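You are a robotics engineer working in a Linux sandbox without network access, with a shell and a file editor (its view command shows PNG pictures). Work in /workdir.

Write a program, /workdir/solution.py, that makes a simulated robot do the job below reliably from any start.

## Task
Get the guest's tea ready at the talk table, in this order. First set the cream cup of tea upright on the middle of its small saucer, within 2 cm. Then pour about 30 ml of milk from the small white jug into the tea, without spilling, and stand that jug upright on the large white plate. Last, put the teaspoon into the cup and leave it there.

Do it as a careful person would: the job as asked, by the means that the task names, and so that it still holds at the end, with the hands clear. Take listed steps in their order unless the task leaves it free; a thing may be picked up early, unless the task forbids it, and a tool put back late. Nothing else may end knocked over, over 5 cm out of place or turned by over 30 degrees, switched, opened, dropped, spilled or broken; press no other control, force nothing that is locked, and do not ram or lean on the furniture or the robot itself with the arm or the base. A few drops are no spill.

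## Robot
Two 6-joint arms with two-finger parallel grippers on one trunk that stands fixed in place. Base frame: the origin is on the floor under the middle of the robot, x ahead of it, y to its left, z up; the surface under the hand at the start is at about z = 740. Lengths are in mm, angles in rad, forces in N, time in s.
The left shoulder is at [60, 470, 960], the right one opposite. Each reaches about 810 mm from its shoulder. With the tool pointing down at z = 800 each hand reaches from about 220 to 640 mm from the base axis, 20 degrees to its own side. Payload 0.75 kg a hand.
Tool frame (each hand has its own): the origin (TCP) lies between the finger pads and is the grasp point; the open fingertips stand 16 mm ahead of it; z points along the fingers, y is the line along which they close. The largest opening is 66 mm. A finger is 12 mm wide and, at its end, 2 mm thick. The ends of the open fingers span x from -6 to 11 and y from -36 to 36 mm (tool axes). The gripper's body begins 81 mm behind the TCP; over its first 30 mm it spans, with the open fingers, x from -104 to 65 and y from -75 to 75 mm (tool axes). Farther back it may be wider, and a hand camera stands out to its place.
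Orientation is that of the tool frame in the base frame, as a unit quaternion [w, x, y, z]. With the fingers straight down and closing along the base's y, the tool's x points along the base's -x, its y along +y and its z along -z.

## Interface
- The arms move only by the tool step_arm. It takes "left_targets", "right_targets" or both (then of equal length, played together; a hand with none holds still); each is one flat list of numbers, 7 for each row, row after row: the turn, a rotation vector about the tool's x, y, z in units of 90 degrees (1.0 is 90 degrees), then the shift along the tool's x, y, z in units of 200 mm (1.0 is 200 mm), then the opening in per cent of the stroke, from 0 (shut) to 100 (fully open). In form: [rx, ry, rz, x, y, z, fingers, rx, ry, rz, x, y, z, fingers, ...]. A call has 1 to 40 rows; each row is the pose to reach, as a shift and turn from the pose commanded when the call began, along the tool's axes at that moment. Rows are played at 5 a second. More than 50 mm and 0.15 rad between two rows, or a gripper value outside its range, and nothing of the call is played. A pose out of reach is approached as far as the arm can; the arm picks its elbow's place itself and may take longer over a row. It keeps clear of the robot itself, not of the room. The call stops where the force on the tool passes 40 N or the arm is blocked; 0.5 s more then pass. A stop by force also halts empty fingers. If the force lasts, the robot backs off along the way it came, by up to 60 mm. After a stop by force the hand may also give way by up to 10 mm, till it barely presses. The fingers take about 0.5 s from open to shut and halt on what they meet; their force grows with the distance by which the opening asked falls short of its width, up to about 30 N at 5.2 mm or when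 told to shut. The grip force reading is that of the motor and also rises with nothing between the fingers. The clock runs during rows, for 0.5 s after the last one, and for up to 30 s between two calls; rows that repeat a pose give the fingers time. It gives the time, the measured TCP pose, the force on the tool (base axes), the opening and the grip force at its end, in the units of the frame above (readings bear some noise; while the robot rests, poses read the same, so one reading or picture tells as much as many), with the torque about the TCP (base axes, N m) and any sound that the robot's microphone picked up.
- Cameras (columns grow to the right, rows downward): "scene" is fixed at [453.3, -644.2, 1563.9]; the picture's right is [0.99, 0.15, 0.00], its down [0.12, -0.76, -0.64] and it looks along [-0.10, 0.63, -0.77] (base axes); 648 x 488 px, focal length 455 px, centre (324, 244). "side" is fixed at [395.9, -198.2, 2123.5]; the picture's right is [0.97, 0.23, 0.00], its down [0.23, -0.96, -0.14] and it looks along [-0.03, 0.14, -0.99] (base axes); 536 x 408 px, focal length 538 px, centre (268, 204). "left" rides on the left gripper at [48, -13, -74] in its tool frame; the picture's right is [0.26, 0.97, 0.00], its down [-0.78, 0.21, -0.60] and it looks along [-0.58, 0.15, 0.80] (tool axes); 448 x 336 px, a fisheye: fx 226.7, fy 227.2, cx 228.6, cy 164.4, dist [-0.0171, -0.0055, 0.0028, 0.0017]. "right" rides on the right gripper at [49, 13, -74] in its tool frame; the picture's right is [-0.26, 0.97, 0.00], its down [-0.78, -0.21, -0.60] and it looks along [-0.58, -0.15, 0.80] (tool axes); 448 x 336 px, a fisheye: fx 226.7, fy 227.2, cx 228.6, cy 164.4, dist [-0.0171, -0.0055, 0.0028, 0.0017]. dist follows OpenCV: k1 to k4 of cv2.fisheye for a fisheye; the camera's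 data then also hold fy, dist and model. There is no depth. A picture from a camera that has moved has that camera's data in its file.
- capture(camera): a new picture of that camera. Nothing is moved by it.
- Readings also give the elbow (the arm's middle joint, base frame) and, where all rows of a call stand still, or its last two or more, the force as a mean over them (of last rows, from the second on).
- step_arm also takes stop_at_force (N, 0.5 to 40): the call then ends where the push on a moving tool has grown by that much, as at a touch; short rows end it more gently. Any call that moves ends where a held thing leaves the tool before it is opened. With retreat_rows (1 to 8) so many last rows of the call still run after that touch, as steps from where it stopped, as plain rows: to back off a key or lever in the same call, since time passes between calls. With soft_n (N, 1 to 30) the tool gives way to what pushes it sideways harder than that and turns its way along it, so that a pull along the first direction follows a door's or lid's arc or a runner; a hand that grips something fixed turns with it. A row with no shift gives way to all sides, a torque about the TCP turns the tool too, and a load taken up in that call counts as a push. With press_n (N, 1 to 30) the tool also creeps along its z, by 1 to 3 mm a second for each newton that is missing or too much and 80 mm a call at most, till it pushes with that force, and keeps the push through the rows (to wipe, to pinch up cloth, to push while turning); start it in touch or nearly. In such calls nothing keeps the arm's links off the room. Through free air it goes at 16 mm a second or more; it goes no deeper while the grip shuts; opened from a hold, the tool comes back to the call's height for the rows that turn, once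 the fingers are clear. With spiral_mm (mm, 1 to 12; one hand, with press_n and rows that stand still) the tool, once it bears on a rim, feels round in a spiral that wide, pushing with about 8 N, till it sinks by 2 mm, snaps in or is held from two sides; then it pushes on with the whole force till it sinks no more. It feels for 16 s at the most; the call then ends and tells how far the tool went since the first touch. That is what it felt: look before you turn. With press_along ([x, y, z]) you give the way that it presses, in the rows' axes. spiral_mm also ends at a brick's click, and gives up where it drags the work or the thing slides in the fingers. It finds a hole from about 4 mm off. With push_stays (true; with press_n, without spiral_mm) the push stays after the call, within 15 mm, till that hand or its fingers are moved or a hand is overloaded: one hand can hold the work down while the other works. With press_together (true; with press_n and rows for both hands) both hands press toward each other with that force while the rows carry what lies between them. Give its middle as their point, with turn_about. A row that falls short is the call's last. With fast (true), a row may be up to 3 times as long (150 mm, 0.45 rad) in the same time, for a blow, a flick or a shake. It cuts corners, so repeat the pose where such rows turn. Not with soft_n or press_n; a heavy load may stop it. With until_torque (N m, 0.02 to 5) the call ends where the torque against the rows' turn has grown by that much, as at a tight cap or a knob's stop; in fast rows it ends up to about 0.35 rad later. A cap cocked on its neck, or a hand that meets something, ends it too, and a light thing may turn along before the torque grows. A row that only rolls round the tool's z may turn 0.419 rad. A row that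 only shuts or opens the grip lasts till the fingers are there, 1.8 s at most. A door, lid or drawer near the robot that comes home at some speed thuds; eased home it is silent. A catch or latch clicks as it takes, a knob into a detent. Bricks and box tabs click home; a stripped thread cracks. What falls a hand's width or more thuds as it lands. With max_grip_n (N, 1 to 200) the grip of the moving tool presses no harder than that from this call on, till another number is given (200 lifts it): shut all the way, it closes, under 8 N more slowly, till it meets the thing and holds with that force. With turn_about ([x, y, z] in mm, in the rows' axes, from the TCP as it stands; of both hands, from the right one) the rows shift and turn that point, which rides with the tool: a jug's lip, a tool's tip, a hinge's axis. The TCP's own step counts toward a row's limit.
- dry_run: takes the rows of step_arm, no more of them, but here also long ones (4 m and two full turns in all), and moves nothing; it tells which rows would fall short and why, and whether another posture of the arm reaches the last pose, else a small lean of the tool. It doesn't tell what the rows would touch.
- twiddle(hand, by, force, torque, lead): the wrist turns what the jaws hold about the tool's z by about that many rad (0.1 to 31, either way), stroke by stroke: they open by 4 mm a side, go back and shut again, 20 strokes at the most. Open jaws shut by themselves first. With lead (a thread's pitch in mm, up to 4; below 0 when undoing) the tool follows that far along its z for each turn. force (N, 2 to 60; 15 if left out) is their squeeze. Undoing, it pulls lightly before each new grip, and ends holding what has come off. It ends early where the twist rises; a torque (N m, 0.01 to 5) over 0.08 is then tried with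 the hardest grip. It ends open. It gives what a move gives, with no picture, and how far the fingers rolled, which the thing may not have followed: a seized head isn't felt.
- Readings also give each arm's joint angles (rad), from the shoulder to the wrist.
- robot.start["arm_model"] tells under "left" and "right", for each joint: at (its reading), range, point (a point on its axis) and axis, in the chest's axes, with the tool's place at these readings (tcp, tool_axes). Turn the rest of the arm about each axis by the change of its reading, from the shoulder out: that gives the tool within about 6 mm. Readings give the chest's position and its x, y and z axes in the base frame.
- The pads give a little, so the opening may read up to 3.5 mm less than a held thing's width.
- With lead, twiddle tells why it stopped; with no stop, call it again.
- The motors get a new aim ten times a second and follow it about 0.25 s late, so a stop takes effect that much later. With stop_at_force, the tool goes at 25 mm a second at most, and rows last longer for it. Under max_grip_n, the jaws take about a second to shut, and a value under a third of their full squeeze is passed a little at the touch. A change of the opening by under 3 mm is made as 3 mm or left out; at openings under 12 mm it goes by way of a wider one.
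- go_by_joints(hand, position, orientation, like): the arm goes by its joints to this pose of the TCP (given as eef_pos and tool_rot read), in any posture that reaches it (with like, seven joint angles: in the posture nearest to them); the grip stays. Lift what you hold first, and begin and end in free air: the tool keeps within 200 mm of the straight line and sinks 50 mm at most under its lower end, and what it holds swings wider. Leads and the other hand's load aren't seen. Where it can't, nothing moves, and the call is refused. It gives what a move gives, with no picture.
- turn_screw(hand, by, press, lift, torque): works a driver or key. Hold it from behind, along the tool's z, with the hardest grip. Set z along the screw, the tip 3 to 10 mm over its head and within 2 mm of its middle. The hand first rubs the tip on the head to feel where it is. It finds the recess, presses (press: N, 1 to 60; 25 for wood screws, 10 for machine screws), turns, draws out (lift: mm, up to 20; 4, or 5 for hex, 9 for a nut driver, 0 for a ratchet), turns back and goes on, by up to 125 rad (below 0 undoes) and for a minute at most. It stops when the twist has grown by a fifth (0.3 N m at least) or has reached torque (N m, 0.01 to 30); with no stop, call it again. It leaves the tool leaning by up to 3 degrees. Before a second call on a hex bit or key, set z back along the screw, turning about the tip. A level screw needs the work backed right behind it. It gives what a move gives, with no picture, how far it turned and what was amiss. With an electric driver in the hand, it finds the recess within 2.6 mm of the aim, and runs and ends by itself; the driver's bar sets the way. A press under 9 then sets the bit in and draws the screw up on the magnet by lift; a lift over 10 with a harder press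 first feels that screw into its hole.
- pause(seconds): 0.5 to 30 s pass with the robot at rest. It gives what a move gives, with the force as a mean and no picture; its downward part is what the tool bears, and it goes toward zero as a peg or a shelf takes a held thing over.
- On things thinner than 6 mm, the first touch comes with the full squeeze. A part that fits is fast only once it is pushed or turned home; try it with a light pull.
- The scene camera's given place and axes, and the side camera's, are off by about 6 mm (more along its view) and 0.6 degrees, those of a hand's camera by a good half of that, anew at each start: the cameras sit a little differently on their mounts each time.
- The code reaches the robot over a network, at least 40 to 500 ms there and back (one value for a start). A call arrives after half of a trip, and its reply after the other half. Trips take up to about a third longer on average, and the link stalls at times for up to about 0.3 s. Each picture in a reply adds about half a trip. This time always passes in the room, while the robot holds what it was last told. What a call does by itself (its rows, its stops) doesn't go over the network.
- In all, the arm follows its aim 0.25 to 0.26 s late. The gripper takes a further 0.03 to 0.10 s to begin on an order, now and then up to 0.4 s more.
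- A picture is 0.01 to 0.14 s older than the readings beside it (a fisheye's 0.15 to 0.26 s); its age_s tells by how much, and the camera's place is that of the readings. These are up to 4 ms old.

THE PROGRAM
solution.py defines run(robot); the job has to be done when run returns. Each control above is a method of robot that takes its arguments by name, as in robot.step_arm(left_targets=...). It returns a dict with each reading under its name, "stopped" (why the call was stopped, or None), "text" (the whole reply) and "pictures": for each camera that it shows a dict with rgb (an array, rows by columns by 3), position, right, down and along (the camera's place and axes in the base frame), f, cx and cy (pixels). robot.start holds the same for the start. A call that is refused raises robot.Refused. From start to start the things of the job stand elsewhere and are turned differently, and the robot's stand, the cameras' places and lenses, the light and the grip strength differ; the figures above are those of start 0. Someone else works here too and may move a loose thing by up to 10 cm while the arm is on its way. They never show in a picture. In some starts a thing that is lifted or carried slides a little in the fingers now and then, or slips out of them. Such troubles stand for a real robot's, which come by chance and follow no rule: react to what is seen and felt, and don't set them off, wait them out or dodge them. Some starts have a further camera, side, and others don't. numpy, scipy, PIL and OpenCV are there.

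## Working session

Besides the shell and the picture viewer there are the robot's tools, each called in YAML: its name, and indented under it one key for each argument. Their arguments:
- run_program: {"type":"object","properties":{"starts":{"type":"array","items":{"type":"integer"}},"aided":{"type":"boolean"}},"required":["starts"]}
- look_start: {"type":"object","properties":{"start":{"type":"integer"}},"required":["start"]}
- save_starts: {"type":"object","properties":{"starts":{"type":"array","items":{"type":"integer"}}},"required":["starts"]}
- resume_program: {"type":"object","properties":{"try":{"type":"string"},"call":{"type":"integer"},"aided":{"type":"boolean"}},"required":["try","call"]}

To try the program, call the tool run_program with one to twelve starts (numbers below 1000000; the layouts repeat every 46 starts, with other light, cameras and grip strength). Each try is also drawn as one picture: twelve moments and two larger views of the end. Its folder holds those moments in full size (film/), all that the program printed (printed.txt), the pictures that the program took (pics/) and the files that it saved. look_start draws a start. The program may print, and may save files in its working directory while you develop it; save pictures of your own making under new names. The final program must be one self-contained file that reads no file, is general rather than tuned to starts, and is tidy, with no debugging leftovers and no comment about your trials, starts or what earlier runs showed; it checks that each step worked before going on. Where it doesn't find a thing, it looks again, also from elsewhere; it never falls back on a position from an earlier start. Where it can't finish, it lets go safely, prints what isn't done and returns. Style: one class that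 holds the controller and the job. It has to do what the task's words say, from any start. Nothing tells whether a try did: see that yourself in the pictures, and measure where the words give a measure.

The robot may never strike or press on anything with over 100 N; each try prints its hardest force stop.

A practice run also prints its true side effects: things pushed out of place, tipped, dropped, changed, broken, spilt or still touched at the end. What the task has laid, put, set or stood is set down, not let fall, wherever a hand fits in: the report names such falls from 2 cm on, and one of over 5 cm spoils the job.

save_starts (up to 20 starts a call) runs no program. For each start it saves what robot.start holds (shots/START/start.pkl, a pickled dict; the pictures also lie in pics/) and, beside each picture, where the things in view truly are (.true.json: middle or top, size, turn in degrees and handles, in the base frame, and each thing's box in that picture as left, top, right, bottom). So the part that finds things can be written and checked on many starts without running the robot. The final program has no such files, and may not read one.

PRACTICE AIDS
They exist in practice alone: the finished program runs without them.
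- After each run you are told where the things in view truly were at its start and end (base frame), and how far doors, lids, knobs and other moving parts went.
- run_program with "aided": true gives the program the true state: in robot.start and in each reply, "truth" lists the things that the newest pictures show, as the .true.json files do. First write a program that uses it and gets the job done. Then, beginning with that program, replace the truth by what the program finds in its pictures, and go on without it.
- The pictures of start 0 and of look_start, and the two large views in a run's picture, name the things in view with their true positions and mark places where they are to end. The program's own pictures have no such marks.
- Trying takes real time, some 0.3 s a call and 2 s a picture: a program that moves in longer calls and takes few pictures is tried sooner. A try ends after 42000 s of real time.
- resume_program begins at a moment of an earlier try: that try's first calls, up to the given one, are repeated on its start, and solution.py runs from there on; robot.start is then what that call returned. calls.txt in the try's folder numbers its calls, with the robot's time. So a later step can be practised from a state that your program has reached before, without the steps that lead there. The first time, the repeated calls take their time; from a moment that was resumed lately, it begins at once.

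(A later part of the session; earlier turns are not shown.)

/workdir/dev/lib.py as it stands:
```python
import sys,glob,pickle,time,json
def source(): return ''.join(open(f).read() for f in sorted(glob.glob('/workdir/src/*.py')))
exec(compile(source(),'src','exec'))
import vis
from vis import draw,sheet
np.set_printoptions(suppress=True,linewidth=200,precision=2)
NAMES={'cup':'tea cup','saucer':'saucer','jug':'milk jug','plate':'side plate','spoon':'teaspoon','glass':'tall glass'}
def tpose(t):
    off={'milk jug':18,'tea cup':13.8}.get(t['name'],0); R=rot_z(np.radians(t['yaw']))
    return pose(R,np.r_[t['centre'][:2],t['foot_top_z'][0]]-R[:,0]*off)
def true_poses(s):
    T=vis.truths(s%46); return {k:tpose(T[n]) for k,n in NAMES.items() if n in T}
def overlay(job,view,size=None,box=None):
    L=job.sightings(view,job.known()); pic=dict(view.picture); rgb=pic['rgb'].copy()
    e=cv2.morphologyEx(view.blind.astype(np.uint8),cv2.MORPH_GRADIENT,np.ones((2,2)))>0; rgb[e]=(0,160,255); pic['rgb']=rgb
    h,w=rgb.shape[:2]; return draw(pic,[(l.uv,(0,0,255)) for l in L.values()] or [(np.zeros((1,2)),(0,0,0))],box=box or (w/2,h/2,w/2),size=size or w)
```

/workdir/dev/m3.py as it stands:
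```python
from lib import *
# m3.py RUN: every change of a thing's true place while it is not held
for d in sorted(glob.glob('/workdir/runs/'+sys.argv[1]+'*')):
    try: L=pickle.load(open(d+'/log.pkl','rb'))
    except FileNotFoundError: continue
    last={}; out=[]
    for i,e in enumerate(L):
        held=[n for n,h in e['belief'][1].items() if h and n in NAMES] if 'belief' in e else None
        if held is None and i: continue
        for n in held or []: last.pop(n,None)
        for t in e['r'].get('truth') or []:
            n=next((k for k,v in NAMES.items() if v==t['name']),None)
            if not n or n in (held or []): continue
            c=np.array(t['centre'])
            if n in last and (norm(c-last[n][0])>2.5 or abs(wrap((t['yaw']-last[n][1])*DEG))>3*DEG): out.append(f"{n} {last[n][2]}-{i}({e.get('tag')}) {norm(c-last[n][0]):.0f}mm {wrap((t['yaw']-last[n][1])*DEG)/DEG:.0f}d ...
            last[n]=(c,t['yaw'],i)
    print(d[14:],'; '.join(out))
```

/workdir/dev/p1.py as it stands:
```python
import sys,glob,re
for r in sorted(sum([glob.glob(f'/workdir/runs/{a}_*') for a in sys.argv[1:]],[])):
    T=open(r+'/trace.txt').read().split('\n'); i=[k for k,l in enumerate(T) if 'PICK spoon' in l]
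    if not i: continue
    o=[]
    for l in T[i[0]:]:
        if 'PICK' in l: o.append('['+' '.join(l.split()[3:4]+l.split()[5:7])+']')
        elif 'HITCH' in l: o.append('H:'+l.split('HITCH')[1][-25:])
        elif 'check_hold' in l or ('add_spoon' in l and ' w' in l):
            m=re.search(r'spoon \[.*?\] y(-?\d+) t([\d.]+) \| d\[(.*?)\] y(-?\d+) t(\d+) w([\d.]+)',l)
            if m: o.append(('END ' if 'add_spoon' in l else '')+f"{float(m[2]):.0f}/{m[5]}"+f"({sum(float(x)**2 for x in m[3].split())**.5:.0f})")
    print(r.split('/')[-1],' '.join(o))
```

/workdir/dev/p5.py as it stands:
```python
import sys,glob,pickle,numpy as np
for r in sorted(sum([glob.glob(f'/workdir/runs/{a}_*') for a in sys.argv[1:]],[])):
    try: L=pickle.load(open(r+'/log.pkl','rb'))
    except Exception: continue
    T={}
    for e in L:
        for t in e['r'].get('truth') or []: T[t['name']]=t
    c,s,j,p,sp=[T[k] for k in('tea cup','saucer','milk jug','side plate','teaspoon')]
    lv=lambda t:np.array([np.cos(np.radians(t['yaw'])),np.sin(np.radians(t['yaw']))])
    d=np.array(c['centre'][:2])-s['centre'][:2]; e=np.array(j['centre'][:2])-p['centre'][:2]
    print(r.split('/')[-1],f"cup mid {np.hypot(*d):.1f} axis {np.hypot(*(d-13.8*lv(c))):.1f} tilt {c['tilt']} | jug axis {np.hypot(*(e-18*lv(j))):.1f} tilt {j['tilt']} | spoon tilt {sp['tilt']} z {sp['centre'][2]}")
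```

run_program:
  starts: [72,81,64,93,96,104]
  aided: true

```text
start 72: the program ran to its end; ended at 1041 s after 472 calls; force stops 0; side effects: none; picture: runs/034_start72/film.png
truly, at the start (base frame, mm): tea cup middle [330.0, 141.0, 777.0], turned -90.0 degrees; saucer middle [553.0, 19.0, 751.0], turned -140.0 degrees; milk jug middle [588.0, -243.0, 790.0], turned -5.0 degrees; side plate middle [348.0, -284.0, 750.0], turned 123.0 degrees; teaspoon middle [292.0, -51.0, 747.0], turned -98.0 degrees; dove colour leaf middle [486.0, 338.0, 742.0], turned to 0.0 degrees (shut 0.0, open 360.0); paper colour leaf middle [474.0, 351.0, 743.0], turned to 0.0 degrees (shut 0.0, open 360.0); mist colour leaf middle [500.0, 328.0, 742.0], turned to 0.0 degrees (shut 0.0, open 360.0); cool whites fan deck cover middle [467.0, 368.0, 743.0], turned to 0.0 degrees (shut 0.0, open 360.0); salt colour leaf middle [516.0, 323.0, 742.0], turned to 0.0 degrees (shut 0.0, open 360.0); cool whites fan deck middle [467.0, 368.0, 743.0], turned -165.0 degrees; cloud colour leaf middle [533.0, 322.0, 741.0], turned to 0.0 degrees (shut 0.0, open 360.0); mixed whites fan deck cover middle [357.0, 415.0, 747.0], turned to 0.0 degrees (shut 0.0, open 360.0); salt colour leaf middle [357.0, 415.0, 747.0], turned to 0.0 degrees (shut 0.0, open 360.0); snow colour leaf middle [357.0, 415.0, 746.0], turned to 0.0 degrees (shut 0.0, open 360.0); chalk colour leaf middle [357.0, 415.0, 744.0], turned to 0.0 degrees (shut 0.0, open 360.0)
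truly, at the end (base frame, mm): tea cup middle [567.0, 15.0, 782.0], turned -14.0 degrees; saucer middle [553.0, 19.0, 751.0], turned -140.0 degrees; milk jug middle [335.0, -272.0, 796.0], turned 149.0 degrees; side plate middle [348.0, -284.0, 750.0], turned 122.0 degrees; teaspoon middle [580.0, 9.0, 806.0], turned 167.0 degrees; flyer middle [323.0, -563.0, 760.0], its own corners [[272.0, -457.0, 760.0], [269.0, -667.0, 760.0], [374.0, -669.0, 760.0], [377.0, -459.0, 760.0]], 100% lying open; flyer middle [335.0, -566.0, 760.0], its own corners [[280.0, -462.0, 760.0], [285.0, -672.0, 760.0], [390.0, -670.0, 760.0], [385.0, -460.0, 760.0]], 100% lying open; paint pot lid middle [511.0, -681.0, 969.0], turned -96.0 degrees; banded flyer bundle middle [317.0, -562.0, 750.0], turned -89.0 degrees; paint pot lid middle [463.0, -757.0, 969.0], turned -110.0 degrees; linen colour leaf middle [329.0, 543.0, 742.0], turned to -0.0 degrees (shut 0.0, open 360.0); oat milk colour leaf middle [322.0, 526.0, 741.0], turned to -0.0 degrees (shut 0.0, open 360.0); paint pot middle [511.0, -681.0, 937.0], turned -96.0 degrees; ivory colour leaf middle [320.0, 507.0, 741.0], turned to -0.0 degrees (shut 0.0, open 360.0); butter colour leaf middle [342.0, 558.0, 742.0], turned to -0.0 degrees (shut 0.0, open 360.0); paint pot middle [463.0, -757.0, 937.0], turned -110.0 degrees
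truly, parts that move: dove colour leaf turns from 0 (shut) to 360 (open) degrees: 0 at the start, 0 to 0 on the way, 0 at the end; paper colour leaf turns from 0 (shut) to 360 (open) degrees: 0 at the start, 0 to 0 on the way, 0 at the end; mist colour leaf turns from 0 (shut) to 360 (open) degrees: 0 at the start, 0 to 0 on the way, 0 at the end; cool whites fan deck cover turns from 0 (shut) to 360 (open) degrees: 0 at the start, 0 to 0 on the way, 0 at the end; salt colour leaf turns from 0 (shut) to 360 (open) degrees: 0 at the start, 0 to 0 on the way, 0 at the end; cloud colour leaf turns from 0 (shut) to 360 (open) degrees: 0 at the start, 0 to 0 on the way, 0 at the end; mixed whites fan deck cover turns from 0 (shut) to 360 (open) degrees: 0 at the start, 0 to 0 on the way, 0 at the end; salt colour leaf turns from 0 (shut) to 360 (open) degrees: 0 at the start, 0 to 0 on the way, 0 at the end
HITCH 399 the left arm stopped: stopped in row 12 (left hand): the held thing left the tool; the commanded pose is now the measured one
poured 29.3 real 2263s cpu 205s

start 81: the program ran to its end; ended at 570 s after 292 calls; force stops 0; side effects: none; picture: runs/034_start81/film.png
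truly, at the start (base frame, mm): tea cup middle [418.0, 180.0, 777.0], turned -90.0 degrees; saucer middle [511.0, 10.0, 751.0], turned -84.0 degrees; milk jug middle [528.0, -295.0, 790.0], turned -85.0 degrees; side plate middle [362.0, -218.0, 750.0], turned -91.0 degrees; teaspoon middle [343.0, 58.0, 747.0], turned 164.0 degrees; tall glass middle [696.0, -136.0, 815.0], turned -90.0 degrees; mixed whites fan deck cover middle [357.0, 415.0, 747.0], turned to 0.0 degrees (shut 0.0, open 360.0); dove colour leaf middle [486.0, 338.0, 742.0], turned to 0.0 degrees (shut 0.0, open 360.0); paper colour leaf middle [474.0, 351.0, 743.0], turned to 0.0 degrees (shut 0.0, open 360.0); mist colour leaf middle [500.0, 328.0, 742.0], turned to 0.0 degrees (shut 0.0, open 360.0); cool whites fan deck cover middle [467.0, 368.0, 743.0], turned to 0.0 degrees (shut 0.0, open 360.0); cool whites fan deck middle [467.0, 368.0, 743.0], turned -165.0 degrees; salt colour leaf middle [516.0, 323.0, 742.0], turned to 0.0 degrees (shut 0.0, open 360.0); cloud colour leaf middle [533.0, 322.0, 741.0], turned to 0.0 degrees (shut 0.0, open 360.0)
truly, at the end (base frame, mm): tea cup middle [515.0, -4.0, 782.0], turned -80.0 degrees; saucer middle [511.0, 10.0, 751.0], turned -84.0 degrees; milk jug middle [368.0, -232.0, 796.0], turned -74.0 degrees; side plate middle [362.0, -218.0, 750.0], turned -91.0 degrees; teaspoon middle [542.0, 2.0, 807.0], turned 164.0 degrees; flyer middle [323.0, -563.0, 760.0], its own corners [[272.0, -457.0, 760.0], [269.0, -667.0, 760.0], [374.0, -669.0, 760.0], [377.0, -459.0, 760.0]], 100% lying open; flyer middle [335.0, -566.0, 760.0], its own corners [[280.0, -462.0, 760.0], [285.0, -672.0, 760.0], [390.0, -670.0, 760.0], [385.0, -460.0,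 760.0]], 100% lying open; banded flyer bundle middle [317.0, -562.0, 750.0], turned -89.0 degrees; paint pot lid middle [511.0, -681.0, 969.0], turned -96.0 degrees; paint pot lid middle [463.0, -757.0, 969.0], turned -110.0 degrees; linen colour leaf middle [329.0, 543.0, 742.0], turned to -0.0 degrees (shut 0.0, open 360.0); oat milk colour leaf middle [322.0, 526.0, 741.0], turned to -0.0 degrees (shut 0.0, open 360.0); butter colour leaf middle [342.0, 558.0, 742.0], turned to -0.0 degrees (shut 0.0, open 360.0); ivory colour leaf middle [320.0, 507.0, 741.0], turned to -0.0 degrees (shut 0.0, open 360.0); paint pot middle [511.0, -681.0, 937.0], turned -96.0 degrees; paint pot middle [463.0, -757.0, 937.0], turned -110.0 degrees
truly, parts that move: mixed whites fan deck cover turns from 0 (shut) to 360 (open) degrees: 0 at the start, 0 to 0 on the way, 0 at the end; dove colour leaf turns from 0 (shut) to 360 (open) degrees: 0 at the start, 0 to 0 on the way, 0 at the end; paper colour leaf turns from 0 (shut) to 360 (open) degrees: 0 at the start, 0 to 0 on the way, 0 at the end; mist colour leaf turns from 0 (shut) to 360 (open) degrees: 0 at the start, 0 to 0 on the way, 0 at the end; cool whites fan deck cover turns from 0 (shut) to 360 (open) degrees: 0 at the start, 0 to 0 on the way, 0 at the end; salt colour leaf turns from 0 (shut) to 360 (open) degrees: 0 at the start, 0 to 0 on the way, 0 at the end; cloud colour leaf turns from 0 (shut) to 360 (open) degrees: 0 at the start, 0 to 0 on the way, 0 at the end; oat milk colour leaf turns from 0 (shut) to 360 (open) degrees: -0 at the start, -0 to -0 on the way, -0 at the end
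poured 27.8 real 1859s cpu 102s

start 64: the program ran to its end; ended at 597 s after 305 calls; force stops 0; side effects: none; picture: runs/034_start64/film.png
truly, at the start (base frame, mm): tea cup middle [455.0, 132.0, 777.0], turned -90.0 degrees; saucer middle [426.0, -61.0, 751.0], turned 0.0 degrees; milk jug middle [562.0, -224.0, 790.0], turned -158.0 degrees; side plate middle [348.0, -308.0, 750.0], turned 111.0 degrees; teaspoon middle [278.0, -70.0, 747.0], turned -75.0 degrees; tall glass middle [696.0, -136.0, 815.0], turned -90.0 degrees
truly, at the end (base frame, mm): tea cup middle [435.0, -70.0, 782.0], turned -44.0 degrees; saucer middle [426.0, -61.0, 751.0], turned 0.0 degrees; milk jug middle [365.0, -313.0, 796.0], turned -15.0 degrees; side plate middle [348.0, -308.0, 750.0], turned 111.0 degrees; teaspoon middle [425.0, -33.0, 805.0], turned -91.0 degrees; flyer middle [323.0, -563.0, 760.0], its own corners [[272.0, -457.0, 760.0], [269.0, -667.0, 760.0], [374.0, -669.0, 760.0], [377.0, -459.0, 760.0]], 100% lying open; flyer middle [335.0, -566.0, 760.0], its own corners [[280.0, -462.0, 760.0], [285.0, -672.0, 760.0], [390.0, -670.0, 760.0], [385.0, -460.0, 760.0]], 100% lying open; banded flyer bundle middle [317.0, -562.0, 750.0], turned -90.0 degrees; oat milk colour leaf middle [322.0, 526.0, 741.0], turned to -0.0 degrees (shut 0.0, open 360.0); linen colour leaf middle [329.0, 543.0, 742.0], turned to -0.0 degrees (shut 0.0, open 360.0); ivory colour leaf middle [320.0, 507.0, 741.0], turned to -0.0 degrees (shut 0.0, open 360.0); butter colour leaf middle [342.0, 558.0, 742.0], turned to -0.0 degrees (shut 0.0, open 360.0); paint pot lid middle [511.0, -681.0, 969.0], turned -96.0 degrees; paint pot lid middle [463.0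, -757.0, 969.0], turned -110.0 degrees; almond colour leaf middle [361.0, 569.0, 742.0], turned to -0.0 degrees (shut 0.0, open 360.0); paint pot middle [511.0, -681.0, 937.0], turned -96.0 degrees
truly, parts that move: oat milk colour leaf turns from 0 (shut) to 360 (open) degrees: -0 at the start, -0 to -0 on the way, -0 at the end; linen colour leaf turns from 0 (shut) to 360 (open) degrees: -0 at the start, -0 to -0 on the way, -0 at the end; ivory colour leaf turns from 0 (shut) to 360 (open) degrees: -0 at the start, -0 to -0 on the way, -0 at the end; butter colour leaf turns from 0 (shut) to 360 (open) degrees: -0 at the start, -0 to -0 on the way, -0 at the end; almond colour leaf turns from 0 (shut) to 360 (open) degrees: -0 at the start, -0 to -0 on the way, -0 at the end; shell colour leaf turns from 0 (shut) to 360 (open) degrees: -0 at the start, -0 to -0 on the way, -0 at the end; pearl colour leaf turns from 0 (shut) to 360 (open) degrees: 0 at the start, 0 to 0 on the way, 0 at the end; mixed whites fan deck cover turns from 0 (shut) to 360 (open) degrees: 0 at the start, 0 to 0 on the way, 0 at the end
poured 30.7 real 2051s cpu 101s

start 93: the program ran to its end; ended at 826 s after 384 calls; force stops 0; side effects: none; picture: runs/034_start93/film.png
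truly, at the start (base frame, mm): tea cup middle [519.0, 210.0, 777.0], turned -90.0 degrees; saucer middle [512.0, 31.0, 751.0], turned 15.0 degrees; milk jug middle [586.0, -135.0, 790.0], turned 115.0 degrees; side plate middle [344.0, -250.0, 750.0], turned 22.0 degrees; teaspoon middle [347.0, -37.0, 747.0], turned 81.0 degrees
truly, at the end (base frame, mm): tea cup middle [516.0, 20.0, 782.0], turned -80.0 degrees; saucer middle [512.0, 31.0, 751.0], turned 15.0 degrees; milk jug middle [327.0, -248.0, 796.0], turned 178.0 degrees; side plate middle [344.0, -250.0, 750.0], turned 22.0 degrees; teaspoon middle [524.0, 62.0, 806.0], turned -107.0 degrees; paint pot lid middle [463.0, -707.0, 969.0], turned -110.0 degrees; paint pot lid middle [511.0, -631.0, 969.0], turned -96.0 degrees; paint pot middle [463.0, -707.0, 937.0], turned -110.0 degrees; flyer middle [323.0, -513.0, 760.0], its own corners [[272.0, -407.0, 760.0], [269.0, -617.0, 760.0], [374.0, -619.0, 760.0], [377.0, -409.0, 760.0]], 100% lying open; paint pot middle [511.0, -631.0, 937.0], turned -96.0 degrees; flyer middle [335.0, -516.0, 760.0], its own corners [[280.0, -412.0, 760.0], [285.0, -622.0, 760.0], [390.0, -620.0, 760.0], [385.0, -410.0, 760.0]], 100% lying open; paint pot lid middle [486.0, -672.0, 889.0], turned -109.0 degrees; banded flyer bundle middle [317.0, -512.0, 750.0], turned -90.0 degrees; paint pot lid middle [440.0, -743.0, 889.0], turned -98.0 degrees; ivory colour leaf middle [320.0, 557.0, 741.0], turned to -0.0 degrees (shut 0.0, open 360.0); oat milk colour leaf middle [322.0, 576.0, 741.0], turned to -0.0 degrees (shut 0.0, open 360.0)
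truly, parts that move: ivory colour leaf turns from 0 (shut) to 360 (open) degrees: -0 at the start, -0 to -0 on the way, -0 at the end; oat milk colour leaf turns from 0 (shut) to 360 (open) degrees: -0 at the start, -0 to -0 on the way, -0 at the end; linen colour leaf turns from 0 (shut) to 360 (open) degrees: -0 at the start, -0 to -0 on the way, -0 at the end; butter colour leaf turns from 0 (shut) to 360 (open) degrees: -0 at the start, -0 to -0 on the way, -0 at the end; almond colour leaf turns from 0 (shut) to 360 (open) degrees: -0 at the start, -0 to -0 on the way, -0 at the end; mixed whites fan deck cover turns from 0 (shut) to 360 (open) degrees: 0 at the start, 0 to 0 on the way, 0 at the end; salt colour leaf turns from 0 (shut) to 360 (open) degrees: 0 at the start, 0 to 0 on the way, 0 at the end; snow colour leaf turns from 0 (shut) to 360 (open) degrees: 0 at the start, 0 to 0 on the way, 0 at the end
HITCH 293 the right arm stopped: stopped in row 8 (right hand): the held thing left the tool; the commanded pose is now the measured one
poured 31.4 real 2178s cpu 125s

start 96: the program ran to its end; ended at 1217 s after 518 calls; force stops 0; side effects: none; picture: runs/034_start96/film.png
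truly, at the start (base frame, mm): tea cup middle [579.0, 150.0, 777.0], turned -90.0 degrees; saucer middle [550.0, -30.0, 751.0], turned 37.0 degrees; milk jug middle [616.0, -289.0, 790.0], turned 152.0 degrees; side plate middle [393.0, -308.0, 750.0], turned -157.0 degrees; teaspoon middle [340.0, 65.0, 747.0], turned -75.0 degrees
truly, at the end (base frame, mm): tea cup middle [556.0, -19.0, 782.0], turned 77.0 degrees; saucer middle [550.0, -30.0, 751.0], turned 37.0 degrees; milk jug middle [390.0, -323.0, 796.0], turned -104.0 degrees; side plate middle [393.0, -308.0, 750.0], turned -157.0 degrees; teaspoon middle [575.0, -48.0, 805.0], turned 150.0 degrees; flyer middle [373.0, -563.0, 760.0], its own corners [[322.0, -457.0, 760.0], [319.0, -667.0, 760.0], [424.0, -669.0, 760.0], [427.0, -459.0, 760.0]], 100% lying open; flyer middle [385.0, -566.0, 760.0], its own corners [[330.0, -462.0, 760.0], [335.0, -672.0, 760.0], [440.0, -670.0, 760.0], [435.0, -460.0, 760.0]], 100% lying open; banded flyer bundle middle [367.0, -562.0, 750.0], turned -90.0 degrees; oat milk colour leaf middle [372.0, 526.0, 741.0], turned to -0.0 degrees (shut 0.0, open 360.0); linen colour leaf middle [379.0, 543.0, 742.0], turned to -0.0 degrees (shut 0.0, open 360.0); ivory colour leaf middle [370.0, 507.0, 741.0], turned to -0.0 degrees (shut 0.0, open 360.0); butter colour leaf middle [392.0, 558.0, 742.0], turned to -0.0 degrees (shut 0.0, open 360.0); almond colour leaf middle [411.0, 569.0, 742.0], turned to -0.0 degrees (shut 0.0, open 360.0); paint pot lid middle [513.0, -757.0, 969.0], turned -110.0 degrees; paint pot lid middle [561.0, -681.0, 969.0], turned -96.0 degrees; shell colour leaf middle [433.0, 573.0, 742.0], turned to -0.0 degrees (shut 0.0, open 360.0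)
truly, parts that move: oat milk colour leaf turns from 0 (shut) to 360 (open) degrees: -0 at the start, -0 to -0 on the way, -0 at the end; linen colour leaf turns from 0 (shut) to 360 (open) degrees: -0 at the start, -0 to -0 on the way, -0 at the end; ivory colour leaf turns from 0 (shut) to 360 (open) degrees: -0 at the start, -0 to -0 on the way, -0 at the end; butter colour leaf turns from 0 (shut) to 360 (open) degrees: -0 at the start, -0 to -0 on the way, -0 at the end; almond colour leaf turns from 0 (shut) to 360 (open) degrees: -0 at the start, -0 to -0 on the way, -0 at the end; shell colour leaf turns from 0 (shut) to 360 (open) degrees: -0 at the start, -0 to -0 on the way, -0 at the end; mixed whites fan deck cover turns from 0 (shut) to 360 (open) degrees: 0 at the start, 0 to 0 on the way, 0 at the end; pearl colour leaf turns from 0 (shut) to 360 (open) degrees: 0 at the start, 0 to 0 on the way, 0 at the end
poured 28.7 real 2814s cpu 298s

start 104: the program ran to its end; ended at 920 s after 493 calls; force stops 0; side effects: none; picture: runs/034_start104/film.png
truly, at the start (base frame, mm): tea cup middle [320.0, 244.0, 777.0], turned -90.0 degrees; saucer middle [554.0, 89.0, 751.0], turned -23.0 degrees; milk jug middle [561.0, -110.0, 790.0], turned 95.0 degrees; side plate middle [368.0, -160.0, 750.0], turned 161.0 degrees; teaspoon middle [304.0, 23.0, 747.0], turned -24.0 degrees; paper colour leaf middle [474.0, 401.0, 743.0], turned to 0.0 degrees (shut 0.0, open 360.0); dove colour leaf middle [486.0, 388.0, 742.0], turned to 0.0 degrees (shut 0.0, open 360.0); cool whites fan deck cover middle [467.0, 418.0, 743.0], turned to 0.0 degrees (shut 0.0, open 360.0); mist colour leaf middle [500.0, 378.0, 742.0], turned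 to 0.0 degrees (shut 0.0, open 360.0); cool whites fan deck middle [467.0, 418.0, 743.0], turned -165.0 degrees; salt colour leaf middle [516.0, 373.0, 742.0], turned to 0.0 degrees (shut 0.0, open 360.0); mixed whites fan deck cover middle [357.0, 465.0, 747.0], turned to 0.0 degrees (shut 0.0, open 360.0); salt colour leaf middle [357.0, 465.0, 747.0], turned to 0.0 degrees (shut 0.0, open 360.0); snow colour leaf middle [357.0, 465.0, 746.0], turned to 0.0 degrees (shut 0.0, open 360.0); cloud colour leaf middle [533.0, 372.0, 741.0], turned to 0.0 degrees (shut 0.0, open 360.0); chalk colour leaf middle [357.0, 465.0, 744.0], turned to 0.0 degrees (shut 0.0, open 360.0)
truly, at the end (base frame, mm): tea cup middle [567.0, 92.0, 782.0], turned 15.0 degrees; saucer middle [554.0, 89.0, 751.0], turned -23.0 degrees; milk jug middle [370.0, -139.0, 796.0], turned 91.0 degrees; side plate middle [368.0, -160.0, 750.0], turned 161.0 degrees; teaspoon middle [566.0, 67.0, 804.0], turned 119.0 degrees; paint pot lid middle [463.0, -707.0, 969.0], turned -110.0 degrees; paint pot middle [463.0, -707.0, 937.0], turned -110.0 degrees; paint pot lid middle [511.0, -631.0, 969.0], turned -96.0 degrees; flyer middle [323.0, -513.0, 760.0], its own corners [[272.0, -407.0, 760.0], [269.0, -617.0, 760.0], [374.0, -619.0, 760.0], [377.0, -409.0, 760.0]], 100% lying open; paint pot middle [511.0, -631.0, 937.0], turned -96.0 degrees; flyer middle [335.0, -516.0, 760.0], its own corners [[280.0, -412.0, 760.0], [285.0, -622.0, 760.0], [390.0, -620.0, 760.0], [385.0, -410.0, 760.0]], 100% lying open; paint pot lid middle [486.0, -672.0, 889.0], turned -109.0 degrees; banded flyer bundle middle [317.0, -512.0, 750.0], turned -89.0 degrees; paint pot lid middle [440.0, -743.0, 889.0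], turned -98.0 degrees; ivory colour leaf middle [320.0, 557.0, 741.0], turned to -0.0 degrees (shut 0.0, open 360.0); oat milk colour leaf middle [322.0, 576.0, 741.0], turned to -0.0 degrees (shut 0.0, open 360.0)
truly, parts that move: paper colour leaf turns from 0 (shut) to 360 (open) degrees: 0 at the start, 0 to 0 on the way, 0 at the end; dove colour leaf turns from 0 (shut) to 360 (open) degrees: 0 at the start, 0 to 0 on the way, 0 at the end; cool whites fan deck cover turns from 0 (shut) to 360 (open) degrees: 0 at the start, 0 to 0 on the way, 0 at the end; mist colour leaf turns from 0 (shut) to 360 (open) degrees: 0 at the start, 0 to 0 on the way, 0 at the end; salt colour leaf turns from 0 (shut) to 360 (open) degrees: 0 at the start, 0 to 0 on the way, 0 at the end; mixed whites fan deck cover turns from 0 (shut) to 360 (open) degrees: 0 at the start, 0 to 0 on the way, 0 at the end; salt colour leaf turns from 0 (shut) to 360 (open) degrees: 0 at the start, 0 to 0 on the way, 0 at the end; snow colour leaf turns from 0 (shut) to 360 (open) degrees: 0 at the start, 0 to 0 on the way, -0 at the end
poured 28.5 real 2333s cpu 145s
```

```bash
cd /workdir; export OMP_NUM_THREADS=1; cd dev; python3 m3.py 034 | sed -E 's/glass[^;]*;?//g'; python3 p5.py 033 034; python3 p1.py 033 034; for r in ../runs/034_*; do echo -n "$(basename $r): "; grep " TEA " $r/trace.txt | awk '{printf "%s@%s ", substr($4,3), substr($5,5)}'; grep PICK $r/trace.txt | awk '{printf "%s:%s ",$3,substr($4,1,1)}'; echo; done
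```

```text
034_start104 
034_start64 
034_start72 
034_start81 
034_start93 
034_start96 
033_start72 cup mid 12.0 axis 1.9 tilt 0 | jug axis 203.8 tilt 96 | spoon tilt 0 z 747.0
033_start76 cup mid 11.0 axis 3.0 tilt 0 | jug axis 3.0 tilt 0 | spoon tilt 49 z 801.0
033_start77 cup mid 13.5 axis 0.8 tilt 0 | jug axis 0.9 tilt 0 | spoon tilt 56 z 809.0
033_start78 cup mid 11.2 axis 3.6 tilt 0 | jug axis 2.5 tilt 0 | spoon tilt 49 z 804.0
033_start79 cup mid 12.8 axis 1.0 tilt 0 | jug axis 0.6 tilt 0 | spoon tilt 51 z 806.0
033_start81 cup mid 12.4 axis 1.4 tilt 0 | jug axis 0.5 tilt 0 | spoon tilt 51 z 805.0
034_start104 cup mid 13.3 axis 0.7 tilt 0 | jug axis 3.8 tilt 0 | spoon tilt 49 z 804.0
034_start64 cup mid 12.7 axis 1.1 tilt 0 | jug axis 0.5 tilt 0 | spoon tilt 51 z 805.0
034_start72 cup mid 14.6 axis 0.9 tilt 0 | jug axis 3.7 tilt 0 | spoon tilt 54 z 806.0
034_start81 cup mid 14.6 axis 1.7 tilt 0 | jug axis 3.5 tilt 0 | spoon tilt 54 z 807.0
034_start93 cup mid 11.7 axis 3.0 tilt 0 | jug axis 1.7 tilt 0 | spoon tilt 54 z 806.0
034_start96 cup mid 12.5 axis 3.8 tilt 0 | jug axis 2.8 tilt 0 | spoon tilt 53 z 805.0
033_start76 [right az0 pitch90] 1/1(8) H:e is now the measured one [right az180 pitch80] 2/18(8) 13/27(7) 26/36(7) 39/47(7) 50/56(8) 57/100(10) END 45/49(7)
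033_start77 [right az-0 pitch80] 1/1(3) 15/15(2) 30/30(3) 44/49(4) 59/64(5) 74/79(7) END 56/56(11)
033_start78 [right az0 pitch80] 1/1(7) 16/16(7) 33/33(7) 49/50(7) 66/67(7) END 46/49(7)
033_start79 [left az0 pitch90] H: is not where it was seen [right az180 pitch80] 1/2(4) 7/8(4) 23/24(4) 34/35(4) 45/46(5) 58/58(5) END 52/51(10)
033_start81 [left az180 pitch90] 1/2(5) 15/15(6) 34/35(6) 45/45(6) 57/58(8) END 49/51(13)
034_start104 [left az0 pitch90] 0/2(1) 11/12(1) 23/24(1) 35/35(0) 47/47(1) 58/59(1) 68/68(2) 75/75(1) END 47/49(3)
034_start64 [right az0 pitch90] 2/3(2) 13/13(3) 23/23(3) 41/41(3) 58/57(2) END 45/51(3)
034_start72 [left az-0 pitch80] 1/1(3) H:e is now the measured one [left az0 pitch90] 2/0(2) 17/16(2) 33/33(3) 50/50(3) 64/65(3) 73/74(4) END 37/54(3)
034_start81 [left az180 pitch90] 0/1(5) 14/14(5) 34/34(6) 45/48(7) 58/61(8) END 51/54(12)
034_start93 [right az0 pitch90] 1/0(3) 13/13(3) H:e is now the measured one [right az-0 pitch80] 1/1(3) 12/12(2) 24/25(2) 36/37(2) 49/49(2) 58/58(2) 62/63(2) 64/66(5) 67/69(4) 74/76(5) END 51/54(9)
034_start96 [left az0 pitch90] 0/1(1) 12/12(2) 24/23(2) 36/35(2) 48/48(1) 60/59(1) 69/68(1) 74/73(1) END 48/53(2)
034_start104: 0.0@34.7 2.3@41.5 1.1@45.8 1.9@49.8 6.1@53.9 23.0@57.3 28.5@58.3 cup:l jug:r jug:l jug:r spoon:l 
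034_start64: 0.0@35.4 1.5@41.8 2.1@46.1 0.5@49.5 12.7@53.9 23.2@55.4 30.7@53.8 cup:l jug:r spoon:r 
034_start72: 0.0@34.0 -0.8@41.3 -2.5@45.2 22.8@50.5 29.3@50.6 cup:l jug:r jug:l jug:r spoon:l spoon:l 
034_start81: 0.0@32.8 -0.6@38.3 -2.1@42.8 -2.1@47.4 6.2@51.3 23.2@55.3 27.8@55.7 cup:l jug:r spoon:l 
034_start93: 0.0@33.7 -0.0@41.7 0.5@46.0 11.7@50.3 22.4@53.0 31.4@53.9 cup:l cup:l jug:r spoon:r spoon:r 
034_start96: 0.0@34.3 -1.2@41.3 -1.5@45.6 14.0@49.1 25.1@51.1 28.7@51.7 cup:l cup:r jug:r jug:r spoon:l 
```

```bash
cd /workdir; ls; wc -l src/*.py; cat dev/mk.sh
```

```text
__pycache__
dev
old
pics
runs
shots
solution.py
src
start0
  121 src/a_geom.py
  180 src/b_vision.py
  102 src/c_shapes.py
  200 src/d_arm.py
  114 src/d_grips.py
  329 src/e_estimate.py
  115 src/e_find.py
  202 src/f_motion.py
  161 src/g_plan.py
  311 src/h_job.py
 1835 total
#!/bin/bash
cd /workdir; cat src/*.py dev/harness.py "$@" > solution.py; python3 -m py_compile solution.py && echo built
```

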